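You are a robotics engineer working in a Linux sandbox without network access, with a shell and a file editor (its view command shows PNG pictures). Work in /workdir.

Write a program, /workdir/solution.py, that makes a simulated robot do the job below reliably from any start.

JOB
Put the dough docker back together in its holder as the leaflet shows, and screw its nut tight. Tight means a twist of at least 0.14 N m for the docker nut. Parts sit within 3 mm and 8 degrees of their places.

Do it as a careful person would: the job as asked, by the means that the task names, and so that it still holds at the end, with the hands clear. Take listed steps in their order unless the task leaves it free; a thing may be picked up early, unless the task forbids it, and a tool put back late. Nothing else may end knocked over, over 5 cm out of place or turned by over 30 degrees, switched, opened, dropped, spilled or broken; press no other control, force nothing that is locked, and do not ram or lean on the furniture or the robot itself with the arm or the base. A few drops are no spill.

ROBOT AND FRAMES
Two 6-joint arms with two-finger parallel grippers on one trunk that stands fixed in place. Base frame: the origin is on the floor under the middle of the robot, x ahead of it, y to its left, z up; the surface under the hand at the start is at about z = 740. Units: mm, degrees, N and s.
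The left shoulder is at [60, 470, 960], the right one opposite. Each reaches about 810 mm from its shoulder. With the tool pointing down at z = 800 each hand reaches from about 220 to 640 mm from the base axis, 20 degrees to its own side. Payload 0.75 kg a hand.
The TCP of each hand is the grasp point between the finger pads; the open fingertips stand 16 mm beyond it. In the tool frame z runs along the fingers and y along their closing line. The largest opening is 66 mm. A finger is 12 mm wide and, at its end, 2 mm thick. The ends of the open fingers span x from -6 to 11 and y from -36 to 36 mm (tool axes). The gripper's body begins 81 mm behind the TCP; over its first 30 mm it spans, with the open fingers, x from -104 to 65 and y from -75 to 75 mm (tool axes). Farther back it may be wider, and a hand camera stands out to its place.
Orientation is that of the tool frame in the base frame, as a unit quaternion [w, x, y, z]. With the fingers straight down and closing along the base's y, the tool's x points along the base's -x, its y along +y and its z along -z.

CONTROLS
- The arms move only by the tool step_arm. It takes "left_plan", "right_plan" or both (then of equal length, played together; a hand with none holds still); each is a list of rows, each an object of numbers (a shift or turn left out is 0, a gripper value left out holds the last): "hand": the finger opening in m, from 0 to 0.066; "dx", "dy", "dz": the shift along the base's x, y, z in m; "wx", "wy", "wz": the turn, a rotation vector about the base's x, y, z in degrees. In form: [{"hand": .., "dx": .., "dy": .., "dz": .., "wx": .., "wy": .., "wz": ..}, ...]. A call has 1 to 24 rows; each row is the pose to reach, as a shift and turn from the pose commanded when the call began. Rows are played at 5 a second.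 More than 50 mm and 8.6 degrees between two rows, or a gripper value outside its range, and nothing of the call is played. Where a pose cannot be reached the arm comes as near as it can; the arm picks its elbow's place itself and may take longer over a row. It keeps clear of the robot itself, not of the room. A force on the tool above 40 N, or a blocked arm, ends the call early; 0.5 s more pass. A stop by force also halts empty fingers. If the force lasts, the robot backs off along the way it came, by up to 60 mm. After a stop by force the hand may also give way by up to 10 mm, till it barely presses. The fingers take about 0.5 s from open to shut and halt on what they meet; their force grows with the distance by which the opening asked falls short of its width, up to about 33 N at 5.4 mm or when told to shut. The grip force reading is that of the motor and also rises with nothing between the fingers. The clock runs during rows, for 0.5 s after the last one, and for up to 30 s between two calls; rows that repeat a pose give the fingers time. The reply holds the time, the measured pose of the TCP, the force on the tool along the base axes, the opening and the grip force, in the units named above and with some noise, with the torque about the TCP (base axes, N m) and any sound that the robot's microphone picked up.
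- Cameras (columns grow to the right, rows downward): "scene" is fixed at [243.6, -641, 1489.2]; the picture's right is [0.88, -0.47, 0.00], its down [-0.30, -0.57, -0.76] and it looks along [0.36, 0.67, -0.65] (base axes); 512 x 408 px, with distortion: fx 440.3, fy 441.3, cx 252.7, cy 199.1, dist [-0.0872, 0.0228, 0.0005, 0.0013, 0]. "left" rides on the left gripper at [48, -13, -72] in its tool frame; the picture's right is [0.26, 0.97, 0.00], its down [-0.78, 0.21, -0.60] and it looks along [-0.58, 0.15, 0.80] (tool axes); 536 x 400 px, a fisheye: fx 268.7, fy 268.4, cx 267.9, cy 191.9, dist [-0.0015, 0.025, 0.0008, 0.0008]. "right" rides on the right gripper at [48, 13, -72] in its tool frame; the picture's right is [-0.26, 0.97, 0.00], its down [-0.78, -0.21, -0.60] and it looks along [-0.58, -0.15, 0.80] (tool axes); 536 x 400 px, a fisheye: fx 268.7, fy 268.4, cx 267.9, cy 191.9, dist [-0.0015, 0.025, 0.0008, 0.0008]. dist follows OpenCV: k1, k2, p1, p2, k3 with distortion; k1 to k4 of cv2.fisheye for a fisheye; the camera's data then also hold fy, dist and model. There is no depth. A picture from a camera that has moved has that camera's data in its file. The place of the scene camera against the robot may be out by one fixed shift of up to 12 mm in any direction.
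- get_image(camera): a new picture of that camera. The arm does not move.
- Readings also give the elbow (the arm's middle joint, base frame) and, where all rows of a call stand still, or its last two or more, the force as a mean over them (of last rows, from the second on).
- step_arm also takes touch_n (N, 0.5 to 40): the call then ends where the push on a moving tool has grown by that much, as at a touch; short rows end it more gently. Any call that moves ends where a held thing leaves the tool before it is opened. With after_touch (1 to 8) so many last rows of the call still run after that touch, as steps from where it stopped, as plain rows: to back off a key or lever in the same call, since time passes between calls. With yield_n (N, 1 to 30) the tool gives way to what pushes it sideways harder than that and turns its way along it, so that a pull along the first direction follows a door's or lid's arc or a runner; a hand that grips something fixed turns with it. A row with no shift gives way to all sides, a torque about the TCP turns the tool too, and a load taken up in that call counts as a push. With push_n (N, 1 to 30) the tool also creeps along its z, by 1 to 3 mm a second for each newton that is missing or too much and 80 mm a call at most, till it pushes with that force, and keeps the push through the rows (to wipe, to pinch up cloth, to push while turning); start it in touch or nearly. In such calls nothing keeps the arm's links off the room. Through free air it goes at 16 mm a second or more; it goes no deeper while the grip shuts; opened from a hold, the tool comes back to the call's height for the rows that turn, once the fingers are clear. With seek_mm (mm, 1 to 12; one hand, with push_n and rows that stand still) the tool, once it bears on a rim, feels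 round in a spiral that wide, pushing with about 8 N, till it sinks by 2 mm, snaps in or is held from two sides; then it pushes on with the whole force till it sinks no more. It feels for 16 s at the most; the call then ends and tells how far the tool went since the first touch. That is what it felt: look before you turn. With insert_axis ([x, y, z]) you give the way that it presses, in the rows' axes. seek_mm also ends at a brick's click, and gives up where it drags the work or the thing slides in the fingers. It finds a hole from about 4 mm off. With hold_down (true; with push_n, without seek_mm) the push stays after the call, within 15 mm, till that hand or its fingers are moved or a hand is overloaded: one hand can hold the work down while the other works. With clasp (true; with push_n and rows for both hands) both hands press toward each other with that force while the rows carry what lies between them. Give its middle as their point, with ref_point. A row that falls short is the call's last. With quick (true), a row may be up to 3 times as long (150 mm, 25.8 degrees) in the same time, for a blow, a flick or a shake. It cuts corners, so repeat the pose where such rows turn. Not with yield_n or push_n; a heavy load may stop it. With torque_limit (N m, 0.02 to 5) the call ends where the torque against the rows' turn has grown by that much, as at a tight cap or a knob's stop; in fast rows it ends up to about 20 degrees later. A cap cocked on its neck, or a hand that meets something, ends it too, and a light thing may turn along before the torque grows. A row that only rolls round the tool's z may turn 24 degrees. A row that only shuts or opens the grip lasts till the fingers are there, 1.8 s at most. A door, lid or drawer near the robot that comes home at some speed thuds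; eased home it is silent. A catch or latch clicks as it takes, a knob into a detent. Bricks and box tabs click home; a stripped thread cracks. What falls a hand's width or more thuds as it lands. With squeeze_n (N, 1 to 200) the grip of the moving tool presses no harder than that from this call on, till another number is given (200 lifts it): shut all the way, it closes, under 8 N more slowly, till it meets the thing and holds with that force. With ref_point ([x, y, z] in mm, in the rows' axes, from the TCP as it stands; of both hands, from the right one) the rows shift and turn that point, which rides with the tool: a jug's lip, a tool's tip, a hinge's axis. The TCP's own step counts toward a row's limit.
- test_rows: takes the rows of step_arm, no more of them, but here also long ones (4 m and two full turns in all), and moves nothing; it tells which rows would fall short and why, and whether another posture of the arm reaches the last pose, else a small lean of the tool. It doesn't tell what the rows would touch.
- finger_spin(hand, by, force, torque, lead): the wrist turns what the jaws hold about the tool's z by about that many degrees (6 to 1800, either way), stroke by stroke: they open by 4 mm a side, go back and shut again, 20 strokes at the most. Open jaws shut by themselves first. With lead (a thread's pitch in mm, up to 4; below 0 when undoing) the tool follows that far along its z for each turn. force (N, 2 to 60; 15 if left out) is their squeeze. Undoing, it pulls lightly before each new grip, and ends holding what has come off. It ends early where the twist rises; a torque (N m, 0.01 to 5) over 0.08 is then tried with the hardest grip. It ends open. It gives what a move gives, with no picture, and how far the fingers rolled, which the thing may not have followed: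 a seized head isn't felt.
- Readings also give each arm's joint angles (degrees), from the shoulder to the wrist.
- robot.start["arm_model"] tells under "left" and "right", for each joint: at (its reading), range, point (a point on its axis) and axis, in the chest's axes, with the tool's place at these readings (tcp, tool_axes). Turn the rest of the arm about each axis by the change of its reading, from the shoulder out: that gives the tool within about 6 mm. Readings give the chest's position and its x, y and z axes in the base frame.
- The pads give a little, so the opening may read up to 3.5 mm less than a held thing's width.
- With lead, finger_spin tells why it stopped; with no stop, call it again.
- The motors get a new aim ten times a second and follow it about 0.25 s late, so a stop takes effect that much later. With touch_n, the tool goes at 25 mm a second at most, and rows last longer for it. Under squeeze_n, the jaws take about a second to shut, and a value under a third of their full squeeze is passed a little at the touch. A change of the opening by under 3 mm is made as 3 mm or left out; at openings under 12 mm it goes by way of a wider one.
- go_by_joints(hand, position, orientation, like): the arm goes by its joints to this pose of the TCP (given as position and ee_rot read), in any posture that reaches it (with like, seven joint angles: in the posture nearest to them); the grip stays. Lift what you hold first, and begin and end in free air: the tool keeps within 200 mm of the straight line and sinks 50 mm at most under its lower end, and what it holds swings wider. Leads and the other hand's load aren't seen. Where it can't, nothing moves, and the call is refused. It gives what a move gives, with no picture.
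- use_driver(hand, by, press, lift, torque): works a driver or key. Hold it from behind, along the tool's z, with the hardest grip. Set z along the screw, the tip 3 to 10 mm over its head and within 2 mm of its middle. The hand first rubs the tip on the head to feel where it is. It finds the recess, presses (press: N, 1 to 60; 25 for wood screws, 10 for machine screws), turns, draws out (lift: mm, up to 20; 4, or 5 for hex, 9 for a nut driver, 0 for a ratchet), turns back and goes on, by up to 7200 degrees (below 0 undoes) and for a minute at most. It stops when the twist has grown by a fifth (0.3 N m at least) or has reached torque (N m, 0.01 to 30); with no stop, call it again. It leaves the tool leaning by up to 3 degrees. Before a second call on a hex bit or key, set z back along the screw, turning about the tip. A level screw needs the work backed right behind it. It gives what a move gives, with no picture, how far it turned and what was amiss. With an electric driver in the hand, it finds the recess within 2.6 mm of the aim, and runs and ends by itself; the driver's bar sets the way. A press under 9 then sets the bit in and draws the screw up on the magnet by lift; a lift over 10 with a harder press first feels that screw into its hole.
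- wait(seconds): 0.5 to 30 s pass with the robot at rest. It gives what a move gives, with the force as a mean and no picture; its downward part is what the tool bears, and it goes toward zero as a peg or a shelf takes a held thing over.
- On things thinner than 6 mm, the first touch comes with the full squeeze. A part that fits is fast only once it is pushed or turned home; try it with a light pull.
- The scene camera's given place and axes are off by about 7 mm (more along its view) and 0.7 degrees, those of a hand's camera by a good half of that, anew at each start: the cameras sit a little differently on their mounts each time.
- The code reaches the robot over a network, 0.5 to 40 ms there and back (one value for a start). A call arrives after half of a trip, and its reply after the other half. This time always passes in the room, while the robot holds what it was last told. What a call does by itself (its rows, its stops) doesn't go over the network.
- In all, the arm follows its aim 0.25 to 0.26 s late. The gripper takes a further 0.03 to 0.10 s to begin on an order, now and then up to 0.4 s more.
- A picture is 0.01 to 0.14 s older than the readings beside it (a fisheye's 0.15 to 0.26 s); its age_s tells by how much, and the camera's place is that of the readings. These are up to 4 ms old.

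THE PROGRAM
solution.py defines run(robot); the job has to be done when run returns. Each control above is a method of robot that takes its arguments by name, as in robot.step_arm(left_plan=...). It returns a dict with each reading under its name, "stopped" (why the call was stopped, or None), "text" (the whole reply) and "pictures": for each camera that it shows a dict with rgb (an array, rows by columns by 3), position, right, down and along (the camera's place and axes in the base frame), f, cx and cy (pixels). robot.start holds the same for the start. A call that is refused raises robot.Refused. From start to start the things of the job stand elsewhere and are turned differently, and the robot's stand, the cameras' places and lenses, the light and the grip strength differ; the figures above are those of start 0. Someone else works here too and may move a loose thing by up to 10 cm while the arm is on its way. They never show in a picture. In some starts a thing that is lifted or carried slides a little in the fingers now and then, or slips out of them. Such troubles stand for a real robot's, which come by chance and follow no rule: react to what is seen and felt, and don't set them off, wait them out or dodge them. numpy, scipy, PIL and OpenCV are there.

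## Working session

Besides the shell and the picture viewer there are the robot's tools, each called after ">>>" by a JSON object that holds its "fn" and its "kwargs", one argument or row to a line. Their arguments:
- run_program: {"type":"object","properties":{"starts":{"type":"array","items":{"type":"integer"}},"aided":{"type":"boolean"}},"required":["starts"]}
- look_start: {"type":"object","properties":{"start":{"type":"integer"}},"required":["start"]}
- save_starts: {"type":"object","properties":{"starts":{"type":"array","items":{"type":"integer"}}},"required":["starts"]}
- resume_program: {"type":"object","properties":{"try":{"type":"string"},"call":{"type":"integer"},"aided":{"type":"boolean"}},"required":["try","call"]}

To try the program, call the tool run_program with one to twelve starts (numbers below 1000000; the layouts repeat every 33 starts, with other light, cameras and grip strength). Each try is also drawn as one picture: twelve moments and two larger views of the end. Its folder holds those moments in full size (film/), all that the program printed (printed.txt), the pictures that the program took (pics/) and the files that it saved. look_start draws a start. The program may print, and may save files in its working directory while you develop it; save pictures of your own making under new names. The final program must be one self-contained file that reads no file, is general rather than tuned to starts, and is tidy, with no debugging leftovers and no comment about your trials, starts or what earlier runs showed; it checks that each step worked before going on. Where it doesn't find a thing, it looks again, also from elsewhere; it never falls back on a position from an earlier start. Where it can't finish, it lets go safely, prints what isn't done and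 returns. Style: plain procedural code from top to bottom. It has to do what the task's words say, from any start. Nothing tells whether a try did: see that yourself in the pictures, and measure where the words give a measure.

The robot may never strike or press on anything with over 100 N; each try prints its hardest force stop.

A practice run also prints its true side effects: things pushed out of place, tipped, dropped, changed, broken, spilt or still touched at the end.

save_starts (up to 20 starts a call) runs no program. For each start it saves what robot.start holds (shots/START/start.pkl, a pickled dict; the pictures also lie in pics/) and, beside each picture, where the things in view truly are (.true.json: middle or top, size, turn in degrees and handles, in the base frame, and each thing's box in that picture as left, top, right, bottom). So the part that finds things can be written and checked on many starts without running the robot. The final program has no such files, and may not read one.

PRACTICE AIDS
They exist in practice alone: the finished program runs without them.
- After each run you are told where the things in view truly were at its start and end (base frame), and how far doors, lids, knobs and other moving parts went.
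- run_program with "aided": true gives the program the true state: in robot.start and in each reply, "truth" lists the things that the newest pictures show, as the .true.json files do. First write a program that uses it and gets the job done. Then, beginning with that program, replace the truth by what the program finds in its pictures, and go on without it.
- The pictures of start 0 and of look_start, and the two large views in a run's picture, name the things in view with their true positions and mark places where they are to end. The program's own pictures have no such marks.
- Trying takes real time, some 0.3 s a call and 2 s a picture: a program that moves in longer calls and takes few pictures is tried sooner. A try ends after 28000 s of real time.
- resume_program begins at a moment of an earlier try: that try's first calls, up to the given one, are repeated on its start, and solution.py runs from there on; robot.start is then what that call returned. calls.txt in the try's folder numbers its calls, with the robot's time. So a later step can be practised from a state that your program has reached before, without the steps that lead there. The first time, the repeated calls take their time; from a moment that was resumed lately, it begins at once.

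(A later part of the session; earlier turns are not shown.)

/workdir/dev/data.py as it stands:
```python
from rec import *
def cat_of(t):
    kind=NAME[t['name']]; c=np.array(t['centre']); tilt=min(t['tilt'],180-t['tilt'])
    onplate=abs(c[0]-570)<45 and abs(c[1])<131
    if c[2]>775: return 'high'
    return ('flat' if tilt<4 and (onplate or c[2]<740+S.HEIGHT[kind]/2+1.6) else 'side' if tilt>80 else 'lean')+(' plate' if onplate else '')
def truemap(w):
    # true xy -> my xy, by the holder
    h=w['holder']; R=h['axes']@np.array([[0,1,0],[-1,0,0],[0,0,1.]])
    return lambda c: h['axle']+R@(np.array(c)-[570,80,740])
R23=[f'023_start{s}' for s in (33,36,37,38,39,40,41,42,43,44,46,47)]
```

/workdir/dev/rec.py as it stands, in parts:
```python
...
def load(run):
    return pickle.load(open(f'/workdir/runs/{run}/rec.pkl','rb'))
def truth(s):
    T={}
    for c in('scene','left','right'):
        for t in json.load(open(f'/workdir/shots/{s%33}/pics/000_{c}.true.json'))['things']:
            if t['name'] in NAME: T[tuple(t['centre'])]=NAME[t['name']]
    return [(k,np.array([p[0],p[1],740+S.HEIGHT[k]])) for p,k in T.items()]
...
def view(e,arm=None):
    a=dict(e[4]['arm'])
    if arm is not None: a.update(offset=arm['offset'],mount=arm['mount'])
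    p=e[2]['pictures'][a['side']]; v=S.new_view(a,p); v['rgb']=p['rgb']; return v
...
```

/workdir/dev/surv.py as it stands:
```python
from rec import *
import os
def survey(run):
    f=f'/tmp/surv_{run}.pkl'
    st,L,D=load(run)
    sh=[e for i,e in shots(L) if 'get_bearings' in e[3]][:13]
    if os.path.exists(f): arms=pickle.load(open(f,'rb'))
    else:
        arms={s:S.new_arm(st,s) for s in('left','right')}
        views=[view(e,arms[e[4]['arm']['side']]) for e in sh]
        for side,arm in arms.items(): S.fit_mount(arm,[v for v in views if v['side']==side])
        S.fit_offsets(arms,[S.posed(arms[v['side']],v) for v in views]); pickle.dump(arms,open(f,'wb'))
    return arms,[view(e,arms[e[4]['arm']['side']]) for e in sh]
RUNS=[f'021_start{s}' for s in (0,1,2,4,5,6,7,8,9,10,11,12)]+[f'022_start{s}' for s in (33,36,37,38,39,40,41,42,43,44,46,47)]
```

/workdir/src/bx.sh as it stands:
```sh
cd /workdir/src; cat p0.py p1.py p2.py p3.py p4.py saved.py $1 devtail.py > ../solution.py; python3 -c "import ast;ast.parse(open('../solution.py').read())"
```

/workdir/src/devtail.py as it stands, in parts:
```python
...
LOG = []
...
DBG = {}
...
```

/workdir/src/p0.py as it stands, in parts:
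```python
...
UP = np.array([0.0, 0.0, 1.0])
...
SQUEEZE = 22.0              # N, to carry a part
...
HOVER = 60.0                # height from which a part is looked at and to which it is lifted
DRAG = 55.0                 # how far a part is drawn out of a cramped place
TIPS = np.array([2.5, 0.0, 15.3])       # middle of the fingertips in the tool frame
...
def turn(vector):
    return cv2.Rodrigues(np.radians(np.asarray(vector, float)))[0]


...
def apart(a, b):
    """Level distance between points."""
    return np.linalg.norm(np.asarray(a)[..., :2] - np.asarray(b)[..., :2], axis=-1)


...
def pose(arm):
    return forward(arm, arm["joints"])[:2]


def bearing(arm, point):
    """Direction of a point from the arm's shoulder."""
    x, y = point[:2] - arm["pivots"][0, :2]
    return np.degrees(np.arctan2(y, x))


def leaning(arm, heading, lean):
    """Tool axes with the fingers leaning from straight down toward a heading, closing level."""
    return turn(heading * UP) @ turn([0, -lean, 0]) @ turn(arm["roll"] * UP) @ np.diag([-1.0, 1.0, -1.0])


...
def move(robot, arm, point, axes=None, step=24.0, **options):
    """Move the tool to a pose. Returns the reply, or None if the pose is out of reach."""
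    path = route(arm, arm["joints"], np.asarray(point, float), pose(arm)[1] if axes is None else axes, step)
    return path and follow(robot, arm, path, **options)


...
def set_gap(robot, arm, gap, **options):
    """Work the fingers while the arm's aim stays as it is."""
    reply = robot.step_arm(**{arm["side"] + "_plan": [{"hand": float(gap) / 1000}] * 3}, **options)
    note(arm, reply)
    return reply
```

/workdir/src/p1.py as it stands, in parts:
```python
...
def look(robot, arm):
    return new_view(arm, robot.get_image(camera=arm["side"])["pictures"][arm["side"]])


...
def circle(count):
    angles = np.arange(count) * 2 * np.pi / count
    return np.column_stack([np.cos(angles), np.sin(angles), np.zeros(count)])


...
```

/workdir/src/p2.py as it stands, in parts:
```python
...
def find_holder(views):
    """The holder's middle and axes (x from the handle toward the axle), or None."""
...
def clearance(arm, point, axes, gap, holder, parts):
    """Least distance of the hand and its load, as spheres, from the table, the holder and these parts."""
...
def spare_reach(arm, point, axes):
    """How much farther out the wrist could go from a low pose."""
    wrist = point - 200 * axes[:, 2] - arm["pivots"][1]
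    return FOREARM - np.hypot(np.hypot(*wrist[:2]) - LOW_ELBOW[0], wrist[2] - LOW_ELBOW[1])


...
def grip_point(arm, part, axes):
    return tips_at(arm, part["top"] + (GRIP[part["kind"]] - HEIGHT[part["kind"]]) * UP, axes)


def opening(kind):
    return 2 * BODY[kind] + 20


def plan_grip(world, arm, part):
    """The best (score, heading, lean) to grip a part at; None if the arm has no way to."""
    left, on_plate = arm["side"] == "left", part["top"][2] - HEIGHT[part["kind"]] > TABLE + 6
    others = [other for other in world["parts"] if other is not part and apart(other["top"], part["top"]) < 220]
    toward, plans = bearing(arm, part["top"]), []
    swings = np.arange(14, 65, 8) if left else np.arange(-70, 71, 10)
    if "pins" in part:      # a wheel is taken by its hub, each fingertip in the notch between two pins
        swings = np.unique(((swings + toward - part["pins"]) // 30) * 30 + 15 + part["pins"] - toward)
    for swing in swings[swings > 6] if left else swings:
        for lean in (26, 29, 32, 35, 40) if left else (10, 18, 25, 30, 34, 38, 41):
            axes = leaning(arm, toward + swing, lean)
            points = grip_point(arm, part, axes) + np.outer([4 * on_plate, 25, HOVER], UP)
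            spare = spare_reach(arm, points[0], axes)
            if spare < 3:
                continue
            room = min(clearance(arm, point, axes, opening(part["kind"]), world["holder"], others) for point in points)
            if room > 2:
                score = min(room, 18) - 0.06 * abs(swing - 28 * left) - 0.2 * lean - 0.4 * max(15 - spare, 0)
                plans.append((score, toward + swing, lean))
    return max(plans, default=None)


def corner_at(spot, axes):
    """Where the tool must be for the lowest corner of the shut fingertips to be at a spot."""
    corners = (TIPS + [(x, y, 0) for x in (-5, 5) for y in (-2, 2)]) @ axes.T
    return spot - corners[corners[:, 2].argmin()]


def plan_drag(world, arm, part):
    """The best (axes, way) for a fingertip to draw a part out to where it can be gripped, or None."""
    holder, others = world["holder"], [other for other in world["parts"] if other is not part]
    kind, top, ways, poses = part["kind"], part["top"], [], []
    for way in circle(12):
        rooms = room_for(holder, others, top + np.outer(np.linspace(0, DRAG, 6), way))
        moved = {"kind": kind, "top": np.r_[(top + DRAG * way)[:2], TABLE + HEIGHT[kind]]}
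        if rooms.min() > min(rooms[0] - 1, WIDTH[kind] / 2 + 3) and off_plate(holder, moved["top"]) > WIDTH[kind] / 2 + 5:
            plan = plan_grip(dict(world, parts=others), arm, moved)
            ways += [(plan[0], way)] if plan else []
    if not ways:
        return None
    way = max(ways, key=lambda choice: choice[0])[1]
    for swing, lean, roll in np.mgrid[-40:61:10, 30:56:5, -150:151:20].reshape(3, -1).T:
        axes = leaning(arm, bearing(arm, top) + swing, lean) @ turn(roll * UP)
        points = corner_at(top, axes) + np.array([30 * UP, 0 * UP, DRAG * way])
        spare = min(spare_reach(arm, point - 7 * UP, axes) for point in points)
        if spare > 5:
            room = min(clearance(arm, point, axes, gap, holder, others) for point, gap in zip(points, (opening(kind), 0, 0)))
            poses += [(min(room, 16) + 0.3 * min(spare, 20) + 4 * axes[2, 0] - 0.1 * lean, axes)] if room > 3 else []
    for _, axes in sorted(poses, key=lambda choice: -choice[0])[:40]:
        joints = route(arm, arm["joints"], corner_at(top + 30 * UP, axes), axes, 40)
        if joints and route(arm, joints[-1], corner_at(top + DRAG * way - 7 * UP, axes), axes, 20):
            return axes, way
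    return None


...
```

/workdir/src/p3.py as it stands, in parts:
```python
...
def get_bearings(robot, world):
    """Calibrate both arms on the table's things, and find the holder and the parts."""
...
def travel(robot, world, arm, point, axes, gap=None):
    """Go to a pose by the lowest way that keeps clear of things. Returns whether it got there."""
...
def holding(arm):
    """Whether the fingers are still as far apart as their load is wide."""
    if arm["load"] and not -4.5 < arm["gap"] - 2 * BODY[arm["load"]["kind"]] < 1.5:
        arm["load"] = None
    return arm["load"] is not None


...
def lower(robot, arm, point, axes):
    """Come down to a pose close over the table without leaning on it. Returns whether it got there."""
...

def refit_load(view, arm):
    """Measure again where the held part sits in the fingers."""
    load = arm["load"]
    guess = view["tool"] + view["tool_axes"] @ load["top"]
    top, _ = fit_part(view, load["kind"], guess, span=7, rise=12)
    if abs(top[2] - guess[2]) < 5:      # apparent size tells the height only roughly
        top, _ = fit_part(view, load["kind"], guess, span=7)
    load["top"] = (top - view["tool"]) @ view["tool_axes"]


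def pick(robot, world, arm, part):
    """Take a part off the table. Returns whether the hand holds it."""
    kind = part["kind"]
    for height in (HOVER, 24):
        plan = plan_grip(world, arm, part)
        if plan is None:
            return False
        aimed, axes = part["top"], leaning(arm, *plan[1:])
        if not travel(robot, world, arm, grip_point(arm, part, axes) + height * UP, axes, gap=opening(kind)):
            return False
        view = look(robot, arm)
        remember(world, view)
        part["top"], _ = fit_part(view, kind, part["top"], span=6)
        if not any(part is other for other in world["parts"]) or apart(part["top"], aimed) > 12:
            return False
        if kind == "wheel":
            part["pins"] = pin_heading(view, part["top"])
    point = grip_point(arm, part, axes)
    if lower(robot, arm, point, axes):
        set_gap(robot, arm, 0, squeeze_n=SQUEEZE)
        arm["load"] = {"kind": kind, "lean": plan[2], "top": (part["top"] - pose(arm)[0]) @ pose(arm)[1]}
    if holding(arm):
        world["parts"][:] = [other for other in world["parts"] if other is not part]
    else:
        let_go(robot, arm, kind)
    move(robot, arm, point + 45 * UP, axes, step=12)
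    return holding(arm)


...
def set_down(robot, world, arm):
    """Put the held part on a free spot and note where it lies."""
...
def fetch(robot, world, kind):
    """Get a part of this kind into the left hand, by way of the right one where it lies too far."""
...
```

```bash
cd /workdir && python3 - <<'E'
import sys; sys.path.insert(0,'dev')
from rec import *
im=np.full((900,1100,3),255,np.uint8)
f=lambda x,y:(int(550-y),int(850-x*1.0))
col={'wheel':(0,160,220),'spacer':(255,0,0),'collar':(120,120,120),'nut':(0,0,0)}
for s in range(16):
    for k,p in truth(s):
        cv2.circle(im,f(*p[:2]),4,col[k],-1)
        if k!='wheel' and p[0]>620: print(s,k,p[:2],np.hypot(*p[:2]).round(),np.hypot(p[0]-60,p[1]+470).round())
cv2.rectangle(im,f(525,-131),f(615,131),(0,128,0),1)
for r in (400,500,600,700,800): cv2.circle(im,f(0,0),r,(200,200,200),1)
cv2.circle(im,f(60,-470),720,(200,200,255),1); cv2.circle(im,f(60,470),720,(200,200,255),1)
cv2.imwrite('pics/a.png',im[50:600,50:1050])
E
```

```text
0 collar [ 635. -178.] 659.0 645.0
1 spacer [ 673. -109.] 682.0 711.0
1 collar [ 663. -153.] 680.0 681.0
2 spacer [ 633. -271.] 689.0 607.0
2 collar [ 686. -126.] 697.0 714.0
5 spacer [ 626. -199.] 657.0 628.0
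5 collar [ 707. -217.] 740.0 695.0
6 collar [ 671. -201.] 700.0 668.0
6 nut [ 624. -320.] 701.0 584.0
7 collar [ 714. -196.] 740.0 709.0
8 collar [ 643. -145.] 659.0 667.0
9 collar [ 661. -202.] 691.0 658.0
12 collar [ 645. -117.] 656.0 683.0
14 spacer [ 666. -246.] 710.0 646.0
15 spacer [664. -97.] 671.0 710.0
15 collar [ 633. -230.] 673.0 621.0
```

View /workdir/pics/a.png

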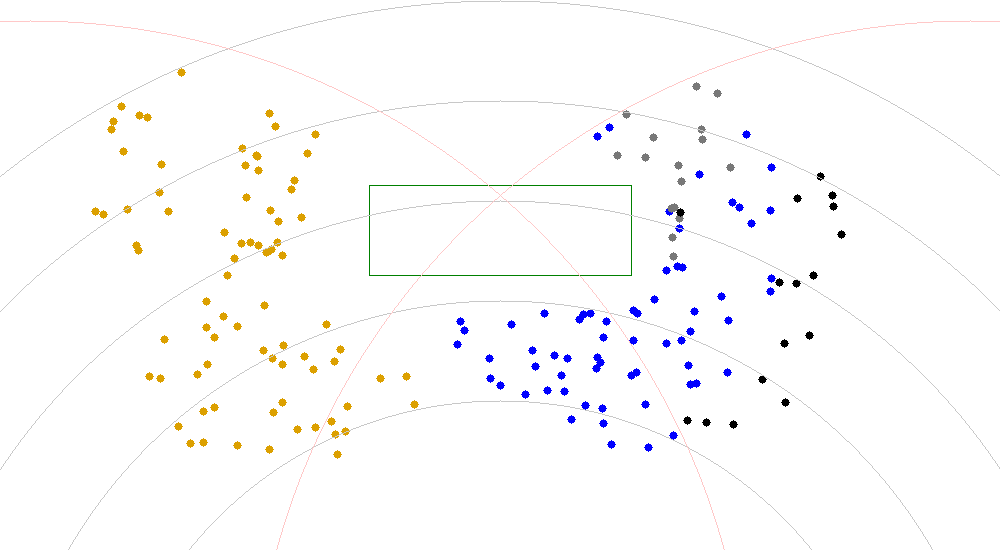

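```bash
cd /workdir && cat > dev/an42.py <<'E'
from surv import *
from multiprocessing import Pool
arms,views=survey('021_start12'); h=S.find_holder(views); arm=arms['right']
arm['joints']=[v for v in views if v['side']=='right'][-1]['joints']
from data import truemap
m=truemap({'holder':h})
def one(xy):
    top=m([*xy,752]); res=[]
    for swing,lean,roll in np.mgrid[-30:51:4,30:66:5,-170:171:10].reshape(3,-1).T:
        axes=S.leaning(arm,S.bearing(arm,top)+swing,lean)@S.turn(roll*S.UP)
        p=S.corner_at(top,axes)
        spare=S.spare_reach(arm,p-7*S.UP,axes)
        if spare>1:
            rooms=[S.clearance(arm,p+d,axes,g,h,[]) for d,g in (([0,0,0],0),([0,0,30],42),([10,-40,0],0))]
            res.append((rooms[0],swing,lean,roll,spare,*rooms))
    res.sort(reverse=True); return xy,np.array(res[:2])
with Pool(2) as p:
    for xy,r in p.map(one,[(645,-50),(645,-65),(645,-80),(655,-75),(665,-90),(675,-105),(690,-125),(700,-150)]): print(xy,*r)
E
python3 dev/an42.py
```

```text
(645, -50) [-11.   22.   60.  -90.    4.6 -11.  -11.4  -5.3] [ -11.4   22.    60.  -100.     4.8  -11.4  -11.8   -4.1]
(645, -65) [  1.3  30.   55.  -20.    2.3   1.3 -18.3  10.1] [   1.2   26.    55.  -100.     7.2    1.2    1.7    6.4]
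(645, -80) [  6.4  34.   55.  -20.    2.8   6.4 -11.   10.1] [   6.4   30.    55.  -100.     8.1    6.4    8.2    6.4]
(655, -75) [  4.4  26.   50.  150.    4.1   4.4 -11.4  16.7] [  4.2  26.   55.  150.    5.8   4.2 -11.1   4.2]
(665, -90) [ 15.1  26.   50.  150.    4.   15.1   1.2  16.7] [ 13.4  26.   50.  140.    4.3  13.4   5.5  22.9]
(675, -105) [ 22.5  22.   45.  140.    4.4  22.5  11.5  34.8] [ 22.4  26.   50.  140.    3.7  22.4  21.5  22.9]
(690, -125) [ 37.1  22.   45.  130.    1.9  37.1  37.5  37.1] [ 35.1  18.   45.  130.    5.9  35.1  30.1  37.1]
(700, -150) [ 46.2  18.   40.  130.    1.3  46.2  49.7  46.2] [ 46.2  14.   40.  130.    4.2  46.2  42.2  46.2]
```

```bash
cd /workdir && python3 - <<'E'
s=open('src/p2.py').read()
s=s.replace("spare = spare_reach(arm, points[0], axes)\n            if spare < 3:","spare = spare_reach(arm, points[0] - FEEL * UP, axes)\n            if spare < 2:")
s=s.replace("ways += [(plan[0], way)] if plan else []","ways += [(plan[0] - 0.1 * apart(moved[\"top\"], arm[\"pivots\"][0]), way)] if plan else []")
s=s.replace("np.mgrid[-40:61:10, 30:56:5, -150:151:20]","np.mgrid[-30:51:4, 35:61:5, -160:161:10]")
s=s.replace('''        points = corner_at(top, axes) + np.array([30 * UP, 0 * UP, DRAG * way])
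        spare = min(spare_reach(arm, point - 7 * UP, axes) for point in points)
        if spare > 5:
            room = min(clearance(arm, point, axes, gap, holder, others) for point, gap in zip(points, (opening(kind), 0, 0)))
            poses += [(min(room, 16) + 0.3 * min(spare, 20) + 4 * axes[2, 0] - 0.1 * lean, axes)] if room > 3 else []
''','''        points = corner_at(top, axes) + np.array([30 * UP, 0 * UP, DRAG * way])
        spare = min(spare_reach(arm, point - 7 * UP, axes) for point in points[1:])
        if spare > 3:
            room = min(clearance(arm, point, axes, gap, holder, others) for point, gap in zip(points, (opening(kind), 0, 0)))
            poses += [(min(room, 16) + 0.3 * min(spare, 15) + 4 * axes[2, 0] - 0.1 * lean, axes)] if room > 0 else []
''')
open('src/p2.py','w').write(s)
s=open('src/p0.py').read()
s=s.replace('''DRAG = 55.0 ''','''FEEL = 9.0                  # how far below its reckoned level the table is felt for
DRAG = 55.0 ''')
open('src/p0.py','w').write(s)
s=open('src/p3.py').read()
s=s.replace('''def refit_load(''','''def feel_table(robot, arm, part, eye, axes):
    """Touch the table on both sides of a part, and go to where that height puts the part on the line of sight."""
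    point, top = grip_point(arm, part, axes), part["top"]
    reply = move(robot, arm, point - FEEL * UP, axes, step=2.5, touch_n=10)
    rise = np.clip(pose(arm)[0][2] - point[2] + 2.5, -FEEL, 3)
    DBG.setdefault('feel', []).append([arm['side'], part['kind'], top, pose(arm)[0] - point, reply and reply['stopped'], reply and reply[arm['side'] + '_wrist_force'], len(LOG)])
    shift = (eye - top) * rise / (eye - top)[2]
    reply = move(robot, arm, point + shift - 0.5 * UP, axes, step=2)
    DBG['feel'][-1] += [shift, pose(arm)[0] - point - shift, reply and reply[arm['side'] + '_wrist_force']]
    return top + shift


def refit_load(''')
s=s.replace('''    if lower(robot, arm, point, axes):
        set_gap(robot, arm, 0, squeeze_n=SQUEEZE)
        arm["load"] = {"kind": kind, "lean": plan[2], "top": (part["top"] - pose(arm)[0]) @ pose(arm)[1]}
''','''    if lower(robot, arm, point, axes):
        top = part["top"] if kind == "wheel" else feel_table(robot, arm, part, view["eye"], axes)
        set_gap(robot, arm, 0, squeeze_n=SQUEEZE)
        arm["load"] = {"kind": kind, "lean": plan[2], "top": (top - pose(arm)[0]) @ pose(arm)[1]}
''')
open('src/p3.py','w').write(s)
E
cat > src/xhard.py <<'E'
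# dev: pick all small parts, far ones first
def assemble(robot, world):
    if not get_bearings(robot, world): return 'x'
    arm = world['arms']['left']; ba = best_action
    todo = sorted([p for p in world['parts'] if p['kind'] != 'wheel'], key=lambda p: -p['top'][0] - 100 * (p['kind'] == 'spacer' and p['top'][0] > 640))
    for p in todo[:4]:
        if not any(p is q for q in world['parts']): continue
        def best(world, parts):
            mine = [q for q in parts if q is p]
            if len({q['kind'] for q in parts}) > 1: return ba(world, parts)
            return ba(world, mine or parts[-1:])
        globals()['best_action'] = best
        print(p['kind'], p['top'].round(), fetch(robot, world, p['kind']), p['tries'])
        if holding(arm):
            travel(robot, world, arm, [430, 150, 900], leaning(arm, -20, 28)); look(robot, arm)
            set_down(robot, world, arm)
E
sh src/bx.sh xhard.py
```

```text
(no output)
```

>>> {"fn": "run_program", "kwargs": {
  "starts": [34,12,15,7,38,48],
  "aided": true
}}

```text
start 34: the program ran to its end; ended at 318 s after 178 calls; force stops 0; side effects: none; picture: runs/025_start34/film.png
truly, at the start (base frame, mm): pin wheel middle [436.0, 218.0, 747.0], turned -81.0 degrees; docker spacer middle [442.0, -67.0, 746.0], turned -66.0 degrees; pin wheel middle [374.0, 322.0, 747.0], turned -63.0 degrees; docker spacer middle [487.0, -44.0, 746.0], turned -56.0 degrees; pin wheel middle [557.0, 259.0, 747.0], turned -61.0 degrees; docker spacer middle [435.0, -188.0, 746.0], turned -114.0 degrees; pin wheel middle [644.0, 243.0, 747.0], turned -44.0 degrees; docker spacer middle [673.0, -109.0, 746.0], turned -70.0 degrees; pin wheel middle [589.0, 405.0, 747.0], turned -46.0 degrees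; end collar middle [663.0, -153.0, 744.0], turned -103.0 degrees; docker nut middle [602.0, -297.0, 749.0], turned -111.0 degrees; docker frame middle [570.0, -18.0, 836.0], turned -90.0 degrees
truly, at the end (base frame, mm): pin wheel middle [436.0, 218.0, 747.0], turned -81.0 degrees; docker spacer middle [416.0, 18.0, 746.0], turned -69.0 degrees; pin wheel middle [374.0, 322.0, 747.0], turned -63.0 degrees; docker spacer middle [419.0, 97.0, 746.0], turned -49.0 degrees; pin wheel middle [557.0, 259.0, 747.0], turned -61.0 degrees; docker spacer middle [435.0, -188.0, 746.0], turned -114.0 degrees; pin wheel middle [644.0, 243.0, 747.0], turned -44.0 degrees; docker spacer middle [673.0, -109.0, 746.0], turned -70.0 degrees; pin wheel middle [589.0, 405.0, 747.0], turned -46.0 degrees; end collar middle [388.0, -54.0, 744.0], turned -79.0 degrees; docker nut middle [337.0, 18.0, 749.0], turned -75.0 degrees; docker frame middle [570.0, -18.0, 836.0], turned -90.0 degrees; leaflet middle [845.0, 104.0, 873.0], turned -80.0 degrees
spacer [ 676. -105.  752.] True []
collar [ 664. -148.  749.] True [('pick', 'right'), ('drag', 'right')]
nut [ 606. -289.  758.] True []
spacer [489. -39. 752.] True []
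The docker is assembled and its nut is tight.

start 12: the program ran to its end; ended at 381 s after 222 calls; force stops 0; side effects: none; picture: runs/025_start12/film.png
truly, at the start (base frame, mm): pin wheel middle [388.0, 227.0, 747.0], turned -91.0 degrees; docker spacer middle [415.0, 0.0, 746.0], turned -57.0 degrees; pin wheel middle [357.0, 310.0, 747.0], turned -84.0 degrees; docker spacer middle [409.0, -64.0, 746.0], turned -78.0 degrees; pin wheel middle [473.0, 294.0, 747.0], turned -90.0 degrees; docker spacer middle [480.0, -228.0, 746.0], turned -67.0 degrees; pin wheel middle [666.0, 185.0, 747.0], turned -69.0 degrees; docker spacer middle [589.0, -169.0, 746.0], turned -118.0 degrees; pin wheel middle [636.0, 339.0, 747.0], turned -5.0 degrees; end collar middle [645.0, -117.0, 744.0], turned -105.0 degrees; docker nut middle [594.0, -333.0, 749.0], turned -77.0 degrees; docker frame middle [570.0, -18.0, 836.0], turned -90.0 degrees
truly, at the end (base frame, mm): pin wheel middle [388.0, 227.0, 747.0], turned -91.0 degrees; docker spacer middle [415.0, 0.0, 746.0], turned -57.0 degrees; pin wheel middle [357.0, 310.0, 747.0], turned -84.0 degrees; docker spacer middle [409.0, -64.0, 746.0], turned -78.0 degrees; pin wheel middle [473.0, 294.0, 747.0], turned -90.0 degrees; docker spacer middle [326.0, -46.0, 746.0], turned -44.0 degrees; pin wheel middle [666.0, 185.0, 747.0], turned -69.0 degrees; docker spacer middle [325.0, 109.0, 746.0], turned -116.0 degrees; pin wheel middle [636.0, 339.0, 747.0], turned -5.0 degrees; end collar middle [403.0, 76.0, 744.0], turned -111.0 degrees; docker nut middle [345.0, 25.0, 749.0], turned -35.0 degrees; docker frame middle [570.0, -18.0, 836.0], turned -90.0 degrees
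collar [ 651. -127.  749.] True [('drag', 'right')]
nut [ 596. -341.  758.] True []
spacer [ 591. -181.  752.] True []
spacer [ 485. -234.  752.] True []
The docker is assembled and its nut is tight.

start 15: the program ran to its end; ended at 419 s after 243 calls; force stops 0; side effects: none; picture: runs/025_start15/film.png
truly, at the start (base frame, mm): pin wheel middle [346.0, 163.0, 747.0], turned -81.0 degrees; docker spacer middle [438.0, -100.0, 746.0], turned -93.0 degrees; pin wheel middle [393.0, 286.0, 747.0], turned -49.0 degrees; docker spacer middle [486.0, -83.0, 746.0], turned -111.0 degrees; pin wheel middle [439.0, 166.0, 747.0], turned -59.0 degrees; docker spacer middle [590.0, -270.0, 746.0], turned -109.0 degrees; pin wheel middle [603.0, 254.0, 747.0], turned -69.0 degrees; docker spacer middle [664.0, -97.0, 746.0], turned -61.0 degrees; pin wheel middle [499.0, 294.0, 747.0], turned -13.0 degrees; end collar middle [633.0, -230.0, 744.0], turned -89.0 degrees; docker nut middle [588.0, -180.0, 749.0], turned -117.0 degrees; docker frame middle [570.0, -18.0, 836.0], turned -90.0 degrees
truly, at the end (base frame, mm): pin wheel middle [346.0, 163.0, 747.0], turned -81.0 degrees; docker spacer middle [438.0, -100.0, 746.0], turned -93.0 degrees; pin wheel middle [393.0, 286.0, 747.0], turned -49.0 degrees; docker spacer middle [486.0, -83.0, 746.0], turned -111.0 degrees; pin wheel middle [439.0, 166.0, 747.0], turned -59.0 degrees; docker spacer middle [367.0, 69.0, 746.0], turned -58.0 degrees; pin wheel middle [603.0, 254.0, 747.0], turned -69.0 degrees; docker spacer middle [418.0, 19.0, 746.0], turned -58.0 degrees; pin wheel middle [499.0, 294.0, 747.0], turned -13.0 degrees; end collar middle [345.0, -10.0, 744.0],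 turned -41.0 degrees; docker nut middle [436.0, 80.0, 749.0], turned -97.0 degrees; docker frame middle [570.0, -18.0, 836.0], turned -90.0 degrees
spacer [667. -97. 752.] True [('drag', 'right')]
collar [ 634. -228.  749.] True []
spacer [ 594. -268.  752.] True []
nut [ 592. -178.  758.] True []
The docker is assembled and its nut is tight.

start 7: the program ran to its end; ended at 414 s after 232 calls; force stops 0; side effects: none; picture: runs/025_start7/film.png
truly, at the start (base frame, mm): pin wheel middle [396.0, 86.0, 747.0], turned -105.0 degrees; docker spacer middle [445.0, -54.0, 746.0], turned -66.0 degrees; pin wheel middle [442.0, 228.0, 747.0], turned -83.0 degrees; docker spacer middle [530.0, -166.0, 746.0], turned -117.0 degrees; pin wheel middle [551.0, 229.0, 747.0], turned -87.0 degrees; docker spacer middle [356.0, -111.0, 746.0], turned -59.0 degrees; pin wheel middle [674.0, 225.0, 747.0], turned -41.0 degrees; docker spacer middle [460.0, -133.0, 746.0], turned -55.0 degrees; pin wheel middle [550.0, 362.0, 747.0], turned -5.0 degrees; end collar middle [714.0, -196.0, 744.0], turned -67.0 degrees; docker nut middle [605.0, -332.0, 749.0], turned -86.0 degrees; docker frame middle [570.0, -18.0, 836.0], turned -90.0 degrees
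truly, at the end (base frame, mm): pin wheel middle [396.0, 86.0, 747.0], turned -105.0 degrees; docker spacer middle [445.0, -54.0, 746.0], turned -66.0 degrees; pin wheel middle [442.0, 228.0, 747.0], turned -83.0 degrees; docker spacer middle [332.0, 40.0, 746.0], turned -139.0 degrees; pin wheel middle [551.0, 229.0, 747.0], turned -87.0 degrees; docker spacer middle [356.0, -111.0, 746.0], turned -59.0 degrees; pin wheel middle [674.0, 225.0, 747.0], turned -41.0 degrees; docker spacer middle [327.0, -49.0, 746.0], turned -54.0 degrees; pin wheel middle [550.0, 362.0, 747.0], turned -5.0 degrees; end collar middle [379.0, -8.0, 744.0], turned -43.0 degrees; docker nut middle [441.0, 21.0, 749.0], turned -55.0 degrees; docker frame middle [570.0, -18.0, 836.0], turned -90.0 degrees
collar [ 713. -197.  749.] True [('pick', 'right'), ('drag', 'right')]
nut [ 604. -333.  758.] True []
spacer [ 530. -164.  752.] True []
spacer [ 461. -133.  752.] True []
The docker is assembled and its nut is tight.

start 38: the program ran to its end; ended at 404 s after 248 calls; force stops 0; side effects: none; picture: runs/025_start38/film.png
truly, at the start (base frame, mm): pin wheel middle [379.0, 169.0, 747.0], turned -94.0 degrees; docker spacer middle [425.0, -61.0, 746.0], turned -94.0 degrees; pin wheel middle [426.0, 303.0, 747.0], turned -107.0 degrees; docker spacer middle [487.0, -90.0, 746.0], turned -84.0 degrees; pin wheel middle [525.0, 273.0, 747.0], turned -76.0 degrees; docker spacer middle [509.0, -270.0, 746.0], turned -99.0 degrees; pin wheel middle [620.0, 206.0, 747.0], turned -57.0 degrees; docker spacer middle [626.0, -199.0, 746.0], turned -97.0 degrees; pin wheel middle [555.0, 364.0, 747.0], turned 5.0 degrees; end collar middle [707.0, -217.0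, 744.0], turned -103.0 degrees; docker nut middle [398.0, -285.0, 749.0], turned -110.0 degrees; docker frame middle [570.0, -18.0, 836.0], turned -90.0 degrees
truly, at the end (base frame, mm): pin wheel middle [379.0, 169.0, 747.0], turned -94.0 degrees; docker spacer middle [425.0, -61.0, 746.0], turned -94.0 degrees; pin wheel middle [426.0, 303.0, 747.0], turned -107.0 degrees; docker spacer middle [438.0, 95.0, 746.0], turned -55.0 degrees; pin wheel middle [525.0, 273.0, 747.0], turned -76.0 degrees; docker spacer middle [356.0, 76.0, 746.0], turned -69.0 degrees; pin wheel middle [620.0, 206.0, 747.0], turned -57.0 degrees; docker spacer middle [357.0, -25.0, 746.0], turned -84.0 degrees; pin wheel middle [555.0, 364.0, 747.0], turned 5.0 degrees; end collar middle [416.0, 24.0, 744.0], turned -103.0 degrees; docker nut middle [398.0, -285.0, 749.0], turned -110.0 degrees; docker frame middle [570.0, -18.0, 836.0], turned -90.0 degrees; leaflet middle [838.0, 140.0, 873.0], turned -77.0 degrees
collar [ 709. -221.  749.] True [('pick', 'right')]
spacer [ 628. -204.  752.] True []
spacer [ 511. -275.  752.] True []
spacer [490. -94. 752.] True []
The docker is assembled and its nut is tight.

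start 48: the program ran to its end; ended at 392 s after 226 calls; force stops 0; side effects: none; picture: runs/025_start48/film.png
truly, at the start (base frame, mm): pin wheel middle [346.0, 163.0, 747.0], turned -81.0 degrees; docker spacer middle [438.0, -100.0, 746.0], turned -93.0 degrees; pin wheel middle [393.0, 286.0, 747.0], turned -49.0 degrees; docker spacer middle [486.0, -83.0, 746.0], turned -111.0 degrees; pin wheel middle [439.0, 166.0, 747.0], turned -59.0 degrees; docker spacer middle [590.0, -270.0, 746.0], turned -109.0 degrees; pin wheel middle [603.0, 254.0, 747.0], turned -69.0 degrees; docker spacer middle [664.0, -97.0, 746.0], turned -61.0 degrees; pin wheel middle [499.0, 294.0, 747.0], turned -13.0 degrees; end collar middle [633.0, -230.0, 744.0], turned -89.0 degrees; docker nut middle [588.0, -180.0, 749.0], turned -117.0 degrees; docker frame middle [570.0, -18.0, 836.0], turned -90.0 degrees
truly, at the end (base frame, mm): pin wheel middle [346.0, 163.0, 747.0], turned -81.0 degrees; docker spacer middle [438.0, -100.0, 746.0], turned -93.0 degrees; pin wheel middle [393.0, 286.0, 747.0], turned -49.0 degrees; docker spacer middle [486.0, -83.0, 746.0], turned -111.0 degrees; pin wheel middle [439.0, 166.0, 747.0], turned -59.0 degrees; docker spacer middle [357.0, 70.0, 746.0], turned -74.0 degrees; pin wheel middle [603.0, 254.0, 747.0], turned -69.0 degrees; docker spacer middle [416.0, 20.0, 746.0], turned -70.0 degrees; pin wheel middle [499.0, 294.0, 747.0], turned -13.0 degrees; end collar middle [346.0, -11.0, 744.0], turned -31.0 degrees; docker nut middle [436.0, 81.0, 749.0], turned -134.0 degrees; docker frame middle [570.0, -18.0, 836.0], turned -90.0 degrees
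spacer [669. -97. 752.] True [('drag', 'right')]
collar [ 637. -231.  749.] True []
spacer [ 594. -270.  752.] True []
nut [ 593. -181.  758.] True []
The docker is assembled and its nut is tight.
```

```bash
cd /workdir && cat > dev/feel.py <<'E'
from rec import *
for run in sys.argv[1:]:
    st,L,D=load(run); print(run)
    for side,kind,top,d,stop,F,n,shift,d2,F2 in D['feel']:
        g=L[n+1][2]; 
        print('  ',side[0],kind[0],top[:2].round(),'touch',d,'STOP' if stop else '','F',F and F[2],'| shift',shift,'err',d2,'F',F2 and F2[2],'gap',g[side+'_finger_gap'],'Fm',g.get(side+'_mean force',[0]*3)[2],n)
E
python3 dev/feel.py 025_start{34,12,15,7,38}; python3 dev/brief.py 025_start34 | head -20
```

```text
025_start34
   l s [446. -64.] touch [ 0.7  0.2 -4.7] STOP F 2.2 | shift [-0.1 -0.2 -2.2] err [ 0.4  1.2 -2.5] F 3.6 gap 20.8 Fm 0.5 34
   r c [ 659. -152.] touch [ 0.  -0.4 -4.5] STOP F 3.8 | shift [ 2.5  2.3 -2. ] err [-2.4 -2.1 -2.2] F 0.5 gap 0.3 Fm 0.22 55
   r c [ 642. -185.] touch [ 0.  -0.5 -4.4] STOP F 0.9 | shift [ 1.3  1.2 -1.9] err [ 0.7 -0.   0. ] F 0.1 gap 23.4 Fm 0.58 81
   l c [353.  -8.] touch [-0.  -0.  -4.2] STOP F 0.7 | shift [-0.1 -0.1 -1.7] err [-0.9  0.6 -2. ] F -1.3 gap 23.4 Fm -0.32 101
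   r n [ 603. -292.] touch [-0.4 -0.3 -4.6] STOP F 4.2 | shift [ 1.5  0.2 -2.1] err [-1.9 -0.7 -2.5] F -0.5 gap 26.6 Fm 0.03 122
   l n [342.  21.] touch [-0.   2.  -4.3] STOP F 2.4 | shift [-0.2 -0.1 -1.8] err [ 0.5  0.9 -1.9] F -0.7 gap 26.6 Fm 0.14 143
   l s [490. -39.] touch [-0.4 -0.2 -4.2] STOP F 3.4 | shift [ 0.  -0.2 -1.7] err [-0.5  1.  -2.5] F -0.1 gap 21.1 Fm 0.16 163
025_start12
   r c [ 665. -171.] touch [ 0.1  0.5 -4.7] STOP F 1.7 | shift [ 2.3  2.4 -2.2] err [-0.9 -1.5 -1.4] F 0.6 gap 23.3 Fm -0.01 44
   l c [423.  73.] touch [ 0.9  0.8 -2.2] STOP F 5.2 | shift [0.  0.  0.3] err [-0.2  2.1 -2.5] F 0.7 gap 24.0 Fm 1.53 66
   l c [420.  62.] touch [ 0.  -0.  -2.1] STOP F 3.0 | shift [0.  0.  0.4] err [-0.5  0.4 -2. ] F -0.7 gap 24.0 Fm 0.48 79
   r n [ 592. -343.] touch [-1.6  0.3 -5.8] STOP F 5.6 | shift [ 2.2 -0.2 -3.3] err [ 0.7  0.8 -1.4] F 0.4 gap 26.9 Fm 0.11 101
   l n [351.  20.] touch [ 0.4 -1.7 -2. ] STOP F 4.4 | shift [0.  0.1 0.5] err [-0.6 -0.4 -1. ] F -0.1 gap 26.9 Fm 0.06 121
   r s [ 590. -181.] touch [ 0.5  0.8 -4.5]  F 1.2 | shift [ 1.5  1.6 -2. ] err [ 0.2 -0.6 -0.2] F 1.1 gap 21.1 Fm -0.13 142
   l s [334. 101.] touch [ 2.7  1.6 -1.7] STOP F 5.4 | shift [0.1 0.1 0.8] err [ 2.3  2.8 -2.2] F -0.1 gap 21.1 Fm -0.29 165
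   r s [ 481. -235.] touch [ 0.3  0.9 -4.2] STOP F 6.1 | shift [ 1.   0.2 -1.7] err [ 0.4  0.9 -1.8] F 0.6 gap 20.9 Fm 0.27 187
   l s [329. -51.] touch [ 0.7  1.3 -2.3] STOP F 5.9 | shift [0.  0.  0.2] err [ 0.7 -0.3 -0.9] F -0.7 gap 20.9 Fm -0.25 208
025_start15
   r s [ 665. -146.] touch [ 2.  -2.2 -1.4] STOP F 2.9 | shift [-1.3 -1.1  1.1] err [ 1.2 -1.7 -2.3] F 1.1 gap 20.4 Fm 0.34 47
   l s [427.  22.] touch [-0.1  0.  -3.9] STOP F 4.4 | shift [-0.1 -0.2 -1.4] err [-0.6  0.8 -2.3] F 0.3 gap 21.1 Fm 0.4 68
   r c [ 636. -228.] touch [ 1.3  0.7 -1.8] STOP F 5.9 | shift [-0.6  0.1  0.7] err [ 0.4  0.1 -2.3] F 0.6 gap 24.1 Fm 0.75 90
   l c [354.  38.] touch [ 0.7  0.5 -3.6] STOP F 4.7 | shift [-0.1 -0.1 -1.1] err [ 0.3  0.5 -1.7] F 0.3 gap 24.1 Fm 0.41 111
   r s [ 595. -268.] touch [ 0.6  0.3 -2. ] STOP F 5.0 | shift [-0.3 -0.   0.5] err [ 1.7 -0.1 -0.4] F -0.3 gap 20.7 Fm 0.33 134
   l s [362.  66.] touch [-0.6  1.1 -3.7] STOP F 3.8 | shift [-0.1 -0.1 -1.2] err [-0.5 -0.8 -1.4] F -0.3 gap 20.7 Fm 0.06 155
   r n [ 591. -179.] touch [-0.8  1.2 -1.9] STOP F 2.9 | shift [-0.4 -0.3  0.6] err [-0.5 -0.2 -2.6] F -0.5 gap 26.3 Fm -0.13 179
   r n [ 592. -177.] touch [ 0.6  0.7 -1.8] STOP F 1.6 | shift [-0.4 -0.4  0.7] err [-0.   0.4 -2.9] F 4.2 gap 27.0 Fm 0.57 192
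   r n [ 591. -176.] touch [ 0.1  0.6 -2. ] STOP F 2.1 | shift [-0.4 -0.3  0.5] err [-0.6  0.1 -2.1] F -0.3 gap 26.3 Fm 0.17 205
   l n [444.  81.] touch [ 0.1 -0.5 -3.8] STOP F 5.8 | shift [-0.1 -0.1 -1.3] err [ 0.7  0.5 -2. ] F -0.9 gap 26.6 Fm -0.28 228
025_start7
   r c [ 710. -198.] touch [-1.2  0.1 -1.1] STOP F 3.6 | shift [-2.4 -0.6  1.4] err [ 0.2  0.3 -2.3] F 0.9 gap 0.0 Fm 0.54 35
   r c [ 683. -214.] touch [ 0.3  0.5 -1.1] STOP F 1.8 | shift [-1.5 -0.4  1.4] err [ 0.2  0.2 -2.6] F 1.6 gap 24.2 Fm 0.06 69
   l c [384. -10.] touch [ 1.2  0.3 -2.5] STOP F 3.9 | shift [-0. -0. -0.] err [ 0.3  1.5 -2.5] F 0.1 gap 23.7 Fm 0.42 92
   r n [ 604. -332.] touch [ 0.1 -0.1 -1.3] STOP F 7.2 | shift [-0.8 -0.   1.2] err [-0.  -0.2 -2.3] F -0.7 gap 26.5 Fm -0.32 115
   l n [441.  19.] touch [ 0.4  0.2 -2.7] STOP F 3.5 | shift [-0.  -0.  -0.2] err [ 0.7 -0.  -1.5] F -1.1 gap 27.0 Fm -0.16 137
   r s [ 530. -166.] touch [ 0.7 -1.6 -1.7] STOP F 3.8 | shift [-0.3 -0.8  0.8] err [-0.2 -1.  -2.6] F 1.8 gap 20.8 Fm -0.32 159
   l s [332.  42.] touch [-1.1  1.1 -2.6] STOP F 4.2 | shift [-0.  -0.  -0.1] err [ 0.7  1.5 -1.6] F -1.2 gap 20.8 Fm 0.01 179
   r s [ 460. -132.] touch [ 0.2 -0.7 -2.2] STOP F 2.5 | shift [-0.2 -0.1  0.3] err [-1.1 -1.4 -2.5] F -0.8 gap 20.8 Fm 0.22 201
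   l s [333. -53.] touch [ 1.6 -0.5 -2.6] STOP F -0.1 | shift [-0.  -0.  -0.1] err [-0.8  0.8 -2.8] F -0.4 gap 20.5 Fm 0.17 219
025_start38
   r c [ 704. -224.] touch [ 0.1  1.2 -1.8] STOP F 1.6 | shift [-1.3 -0.3  0.7] err [-1.8  1.1 -2.5] F -1.2 gap 0.0 Fm -0.28 37
   r c [ 718. -217.] touch [-0.1  1.6 -1.9] STOP F 2.1 | shift [-0.9 -0.2  0.6] err [-0.6  0.7 -2.2] F 1.0 gap 21.0 Fm 0.09 55
   l c [428.  31.] touch [ 0.1 -1.  -2. ] STOP F 4.6 | shift [0.  0.1 0.5] err [-0.5  0.4 -2.6] F 0.4 gap 23.7 Fm -0.23 82
   r s [ 627. -205.] touch [ 0.5  0.1 -2.2] STOP F 5.5 | shift [-0.3 -0.1  0.3] err [-0.2 -0.4 -3. ] F 1.6 gap 20.7 Fm 1.72 103
   l s [360.  74.] touch [ 0.2  0.5 -2.4] STOP F 2.9 | shift [0.  0.  0.1] err [ 0.2  1.8 -1.9] F -1.5 gap 20.7 Fm 0.49 128
   r s [ 509. -275.] touch [-1.3  0.2 -2.2] STOP F 3.6 | shift [-0.2 -0.   0.3] err [-1.6  0.1 -2.4] F -0.8 gap 21.0 Fm 1.17 149
   l s [360.  74.] touch [-0.3  0.1 -2.4] STOP F 4.0 | shift [0.  0.  0.1] err [ 0.1  1.3 -1.9] F -0.6 gap 20.7 Fm 0.19 172
   r s [489. -95.] touch [ 1.1  0.2 -1.2] STOP F 4.2 | shift [-1.  -0.4  1.3] err [-1.1 -1.8 -2.4] F 1.4 gap 21.0 Fm -0.13 194
   r s [491. -94.] touch [ 0.1  1.9 -1. ] STOP F 4.1 | shift [-1.5 -0.3  1.5] err [ 0.2  0.5 -2.5] F 0.7 gap 20.7 Fm 0.21 208
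   l s [443.  94.] touch [ 0.2 -0.4 -2.4] STOP F 1.0 | shift [0.  0.  0.1] err [-1.4  1.9 -2.4] F 0.2 gap 21.0 Fm 0.0 232

0 t3 r get_bearings
26 t47 l pick P13 P14 STOP33( the force on the tool) gap20.8 s(441,-67,746)t0
37 t64 l follow<follow<travel<assemble P15
39 t66 l set_down rel s(416,18,746)t0 P16
47 t80 l park
48 t85 r pick P17 P18 STOP54( the force on the tool) gap0.3 c(671,-144,744)t0 rel c(671,-144,744)t0
59 t101 r fetch P19 P20 P21
73 t137 r pick P22 P23 STOP80( the force on the tool) gap23.4 c(643,-189,745)t1
84 t157 r set_down rel c(350,-12,744)t0 P24
93 t174 r park
94 t178 l pick P25 P26 STOP100( the force on the tool) gap23.4 c(350,-12,745)t0
104 t193 l follow<follow<travel<assemble P27
106 t196 l set_down rel c(388,-54,744)t0 P28
114 t210 l park
115 t214 r pick P29 P30 STOP121( the force on the tool) gap26.6 n(601,-297,749)t0
125 t232 r set_down rel n(339,17,749)t0 P31
135 t251 r park
136 t254 l pick P32 P33 STOP142( the force on the tool) gap26.6 n(339,17,749)t0
146 t269 l follow<follow<travel<assemble P34
```

```bash
cd /workdir && cat > src/xhard.py <<'E'
# dev: pictures round the grip
_sg = set_gap
def set_gap(robot, arm, gap, **kw):
    if gap == 0: look(robot, arm)
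    r = _sg(robot, arm, gap, **kw)
    if gap == 0: look(robot, arm)
    return r
def assemble(robot, world):
    if not get_bearings(robot, world): return 'x'
    arm = world['arms']['right']
    for kind in ('collar', 'nut', 'spacer'):
        p = max([p for p in world['parts'] if p['kind'] == kind and plan_grip(world, arm, p)], key=lambda p: p['top'][0], default=None)
        if p is None: continue
        print(kind, plan_grip(world, arm, p), pick(robot, world, arm, p))
        if holding(arm):
            look(robot, arm); set_down(robot, world, arm)
E
sh src/bx.sh xhard.py
```

```text
(no output)
```

>>> {"fn": "run_program", "kwargs": {
  "starts": [34,7,38],
  "aided": true
}}

```text
start 34: the program ran to its end; ended at 141 s after 90 calls; force stops 0; side effects: none; picture: runs/026_start34/film.png
truly, at the start (base frame, mm): pin wheel middle [436.0, 218.0, 747.0], turned -81.0 degrees; docker spacer middle [442.0, -67.0, 746.0], turned -66.0 degrees; pin wheel middle [374.0, 322.0, 747.0], turned -63.0 degrees; docker spacer middle [487.0, -44.0, 746.0], turned -56.0 degrees; pin wheel middle [557.0, 259.0, 747.0], turned -61.0 degrees; docker spacer middle [435.0, -188.0, 746.0], turned -114.0 degrees; pin wheel middle [644.0, 243.0, 747.0], turned -44.0 degrees; docker spacer middle [673.0, -109.0, 746.0], turned -70.0 degrees; pin wheel middle [589.0, 405.0, 747.0], turned -46.0 degrees; end collar middle [663.0, -153.0, 744.0], turned -103.0 degrees; docker nut middle [602.0, -297.0, 749.0], turned -111.0 degrees; docker frame middle [570.0, -18.0, 836.0], turned -90.0 degrees
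truly, at the end (base frame, mm): pin wheel middle [436.0, 218.0, 747.0], turned -81.0 degrees; docker spacer middle [442.0, -67.0, 746.0], turned -66.0 degrees; pin wheel middle [374.0, 322.0, 747.0], turned -63.0 degrees; docker spacer middle [359.0, 67.0, 746.0], turned -31.0 degrees; pin wheel middle [557.0, 259.0, 747.0], turned -61.0 degrees; docker spacer middle [435.0, -188.0, 746.0], turned -114.0 degrees; pin wheel middle [644.0, 243.0, 747.0], turned -44.0 degrees; docker spacer middle [673.0, -109.0, 746.0], turned -70.0 degrees; pin wheel middle [589.0, 405.0, 747.0], turned -46.0 degrees; end collar middle [421.0, 19.0, 744.0], turned -97.0 degrees; docker nut middle [348.0, -13.0, 749.0], turned -72.0 degrees; docker frame middle [570.0, -18.0, 836.0], turned -90.0 degrees; leaflet middle [845.0, 104.0, 873.0], turned -80.0 degrees
collar (np.float64(0.8531577388076723), np.float64(48.004583639121975), 41) True
nut (np.float64(16.0), np.float64(18.00958311147408), 10) True
spacer (np.float64(13.799999999999999), np.float64(35.03050243306912), 18) True
The docker is assembled and its nut is tight.

start 7: the program ran to its end; ended at 138 s after 88 calls; force stops 0; side effects: none; picture: runs/026_start7/film.png
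truly, at the start (base frame, mm): pin wheel middle [396.0, 86.0, 747.0], turned -105.0 degrees; docker spacer middle [445.0, -54.0, 746.0], turned -66.0 degrees; pin wheel middle [442.0, 228.0, 747.0], turned -83.0 degrees; docker spacer middle [530.0, -166.0, 746.0], turned -117.0 degrees; pin wheel middle [551.0, 229.0, 747.0], turned -87.0 degrees; docker spacer middle [356.0, -111.0, 746.0], turned -59.0 degrees; pin wheel middle [674.0, 225.0, 747.0], turned -41.0 degrees; docker spacer middle [460.0, -133.0, 746.0], turned -55.0 degrees; pin wheel middle [550.0, 362.0, 747.0], turned -5.0 degrees; end collar middle [714.0, -196.0, 744.0], turned -67.0 degrees; docker nut middle [605.0, -332.0, 749.0], turned -86.0 degrees; docker frame middle [570.0, -18.0, 836.0], turned -90.0 degrees
truly, at the end (base frame, mm): pin wheel middle [396.0, 86.0, 747.0], turned -105.0 degrees; docker spacer middle [445.0, -54.0, 746.0], turned -66.0 degrees; pin wheel middle [442.0, 228.0, 747.0], turned -83.0 degrees; docker spacer middle [330.0, 41.0, 746.0], turned -117.0 degrees; pin wheel middle [551.0, 229.0, 747.0], turned -87.0 degrees; docker spacer middle [356.0, -111.0, 746.0], turned -59.0 degrees; pin wheel middle [674.0, 225.0, 747.0], turned -41.0 degrees; docker spacer middle [460.0, -133.0, 746.0], turned -55.0 degrees; pin wheel middle [550.0, 362.0, 747.0], turned -5.0 degrees; end collar middle [726.0, -192.0, 744.0], turned -74.0 degrees; docker nut middle [379.0, -13.0, 749.0], turned -46.0 degrees; docker frame middle [570.0, -18.0, 836.0], turned -90.0 degrees
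collar (np.float64(5.802418545912973), np.float64(22.60815796967891), 41) False
nut (np.float64(16.0), np.float64(14.068290469296839), 10) True
spacer (np.float64(10.0), np.float64(82.8392461466763), 25) True
The docker is assembled and its nut is tight.

start 38: the program ran to its end; ended at 135 s after 87 calls; force stops 0; side effects: none; picture: runs/026_start38/film.png
truly, at the start (base frame, mm): pin wheel middle [379.0, 169.0, 747.0], turned -94.0 degrees; docker spacer middle [425.0, -61.0, 746.0], turned -94.0 degrees; pin wheel middle [426.0, 303.0, 747.0], turned -107.0 degrees; docker spacer middle [487.0, -90.0, 746.0], turned -84.0 degrees; pin wheel middle [525.0, 273.0, 747.0], turned -76.0 degrees; docker spacer middle [509.0, -270.0, 746.0], turned -99.0 degrees; pin wheel middle [620.0, 206.0, 747.0], turned -57.0 degrees; docker spacer middle [626.0, -199.0, 746.0], turned -97.0 degrees; pin wheel middle [555.0, 364.0, 747.0], turned 5.0 degrees; end collar middle [707.0, -217.0, 744.0], turned -103.0 degrees; docker nut middle [398.0, -285.0, 749.0], turned -110.0 degrees; docker frame middle [570.0, -18.0, 836.0], turned -90.0 degrees
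truly, at the end (base frame, mm): pin wheel middle [379.0, 169.0, 747.0], turned -94.0 degrees; docker spacer middle [425.0, -61.0, 746.0], turned -94.0 degrees; pin wheel middle [426.0, 303.0, 747.0], turned -107.0 degrees; docker spacer middle [487.0, -90.0, 746.0], turned -84.0 degrees; pin wheel middle [525.0, 273.0, 747.0], turned -76.0 degrees; docker spacer middle [509.0, -270.0, 746.0], turned -99.0 degrees; pin wheel middle [620.0, 206.0, 747.0], turned -57.0 degrees; docker spacer middle [338.0, 24.0, 746.0], turned -71.0 degrees; pin wheel middle [555.0, 364.0, 747.0], turned 5.0 degrees; end collar middle [739.0, -205.0, 744.0], turned -168.0 degrees; docker nut middle [419.0, 23.0, 749.0], turned -84.0 degrees; docker frame middle [570.0, -18.0, 836.0], turned -90.0 degrees; leaflet middle [838.0, 140.0, 873.0], turned -77.0 degrees
collar (np.float64(9.799999999999999), np.float64(21.114746674607673), 41) False
nut (np.float64(16.0), np.float64(28.211260074635234), 10) True
spacer (np.float64(13.799999999999999), np.float64(35.11389106650276), 18) True
The docker is assembled and its nut is tight.
```

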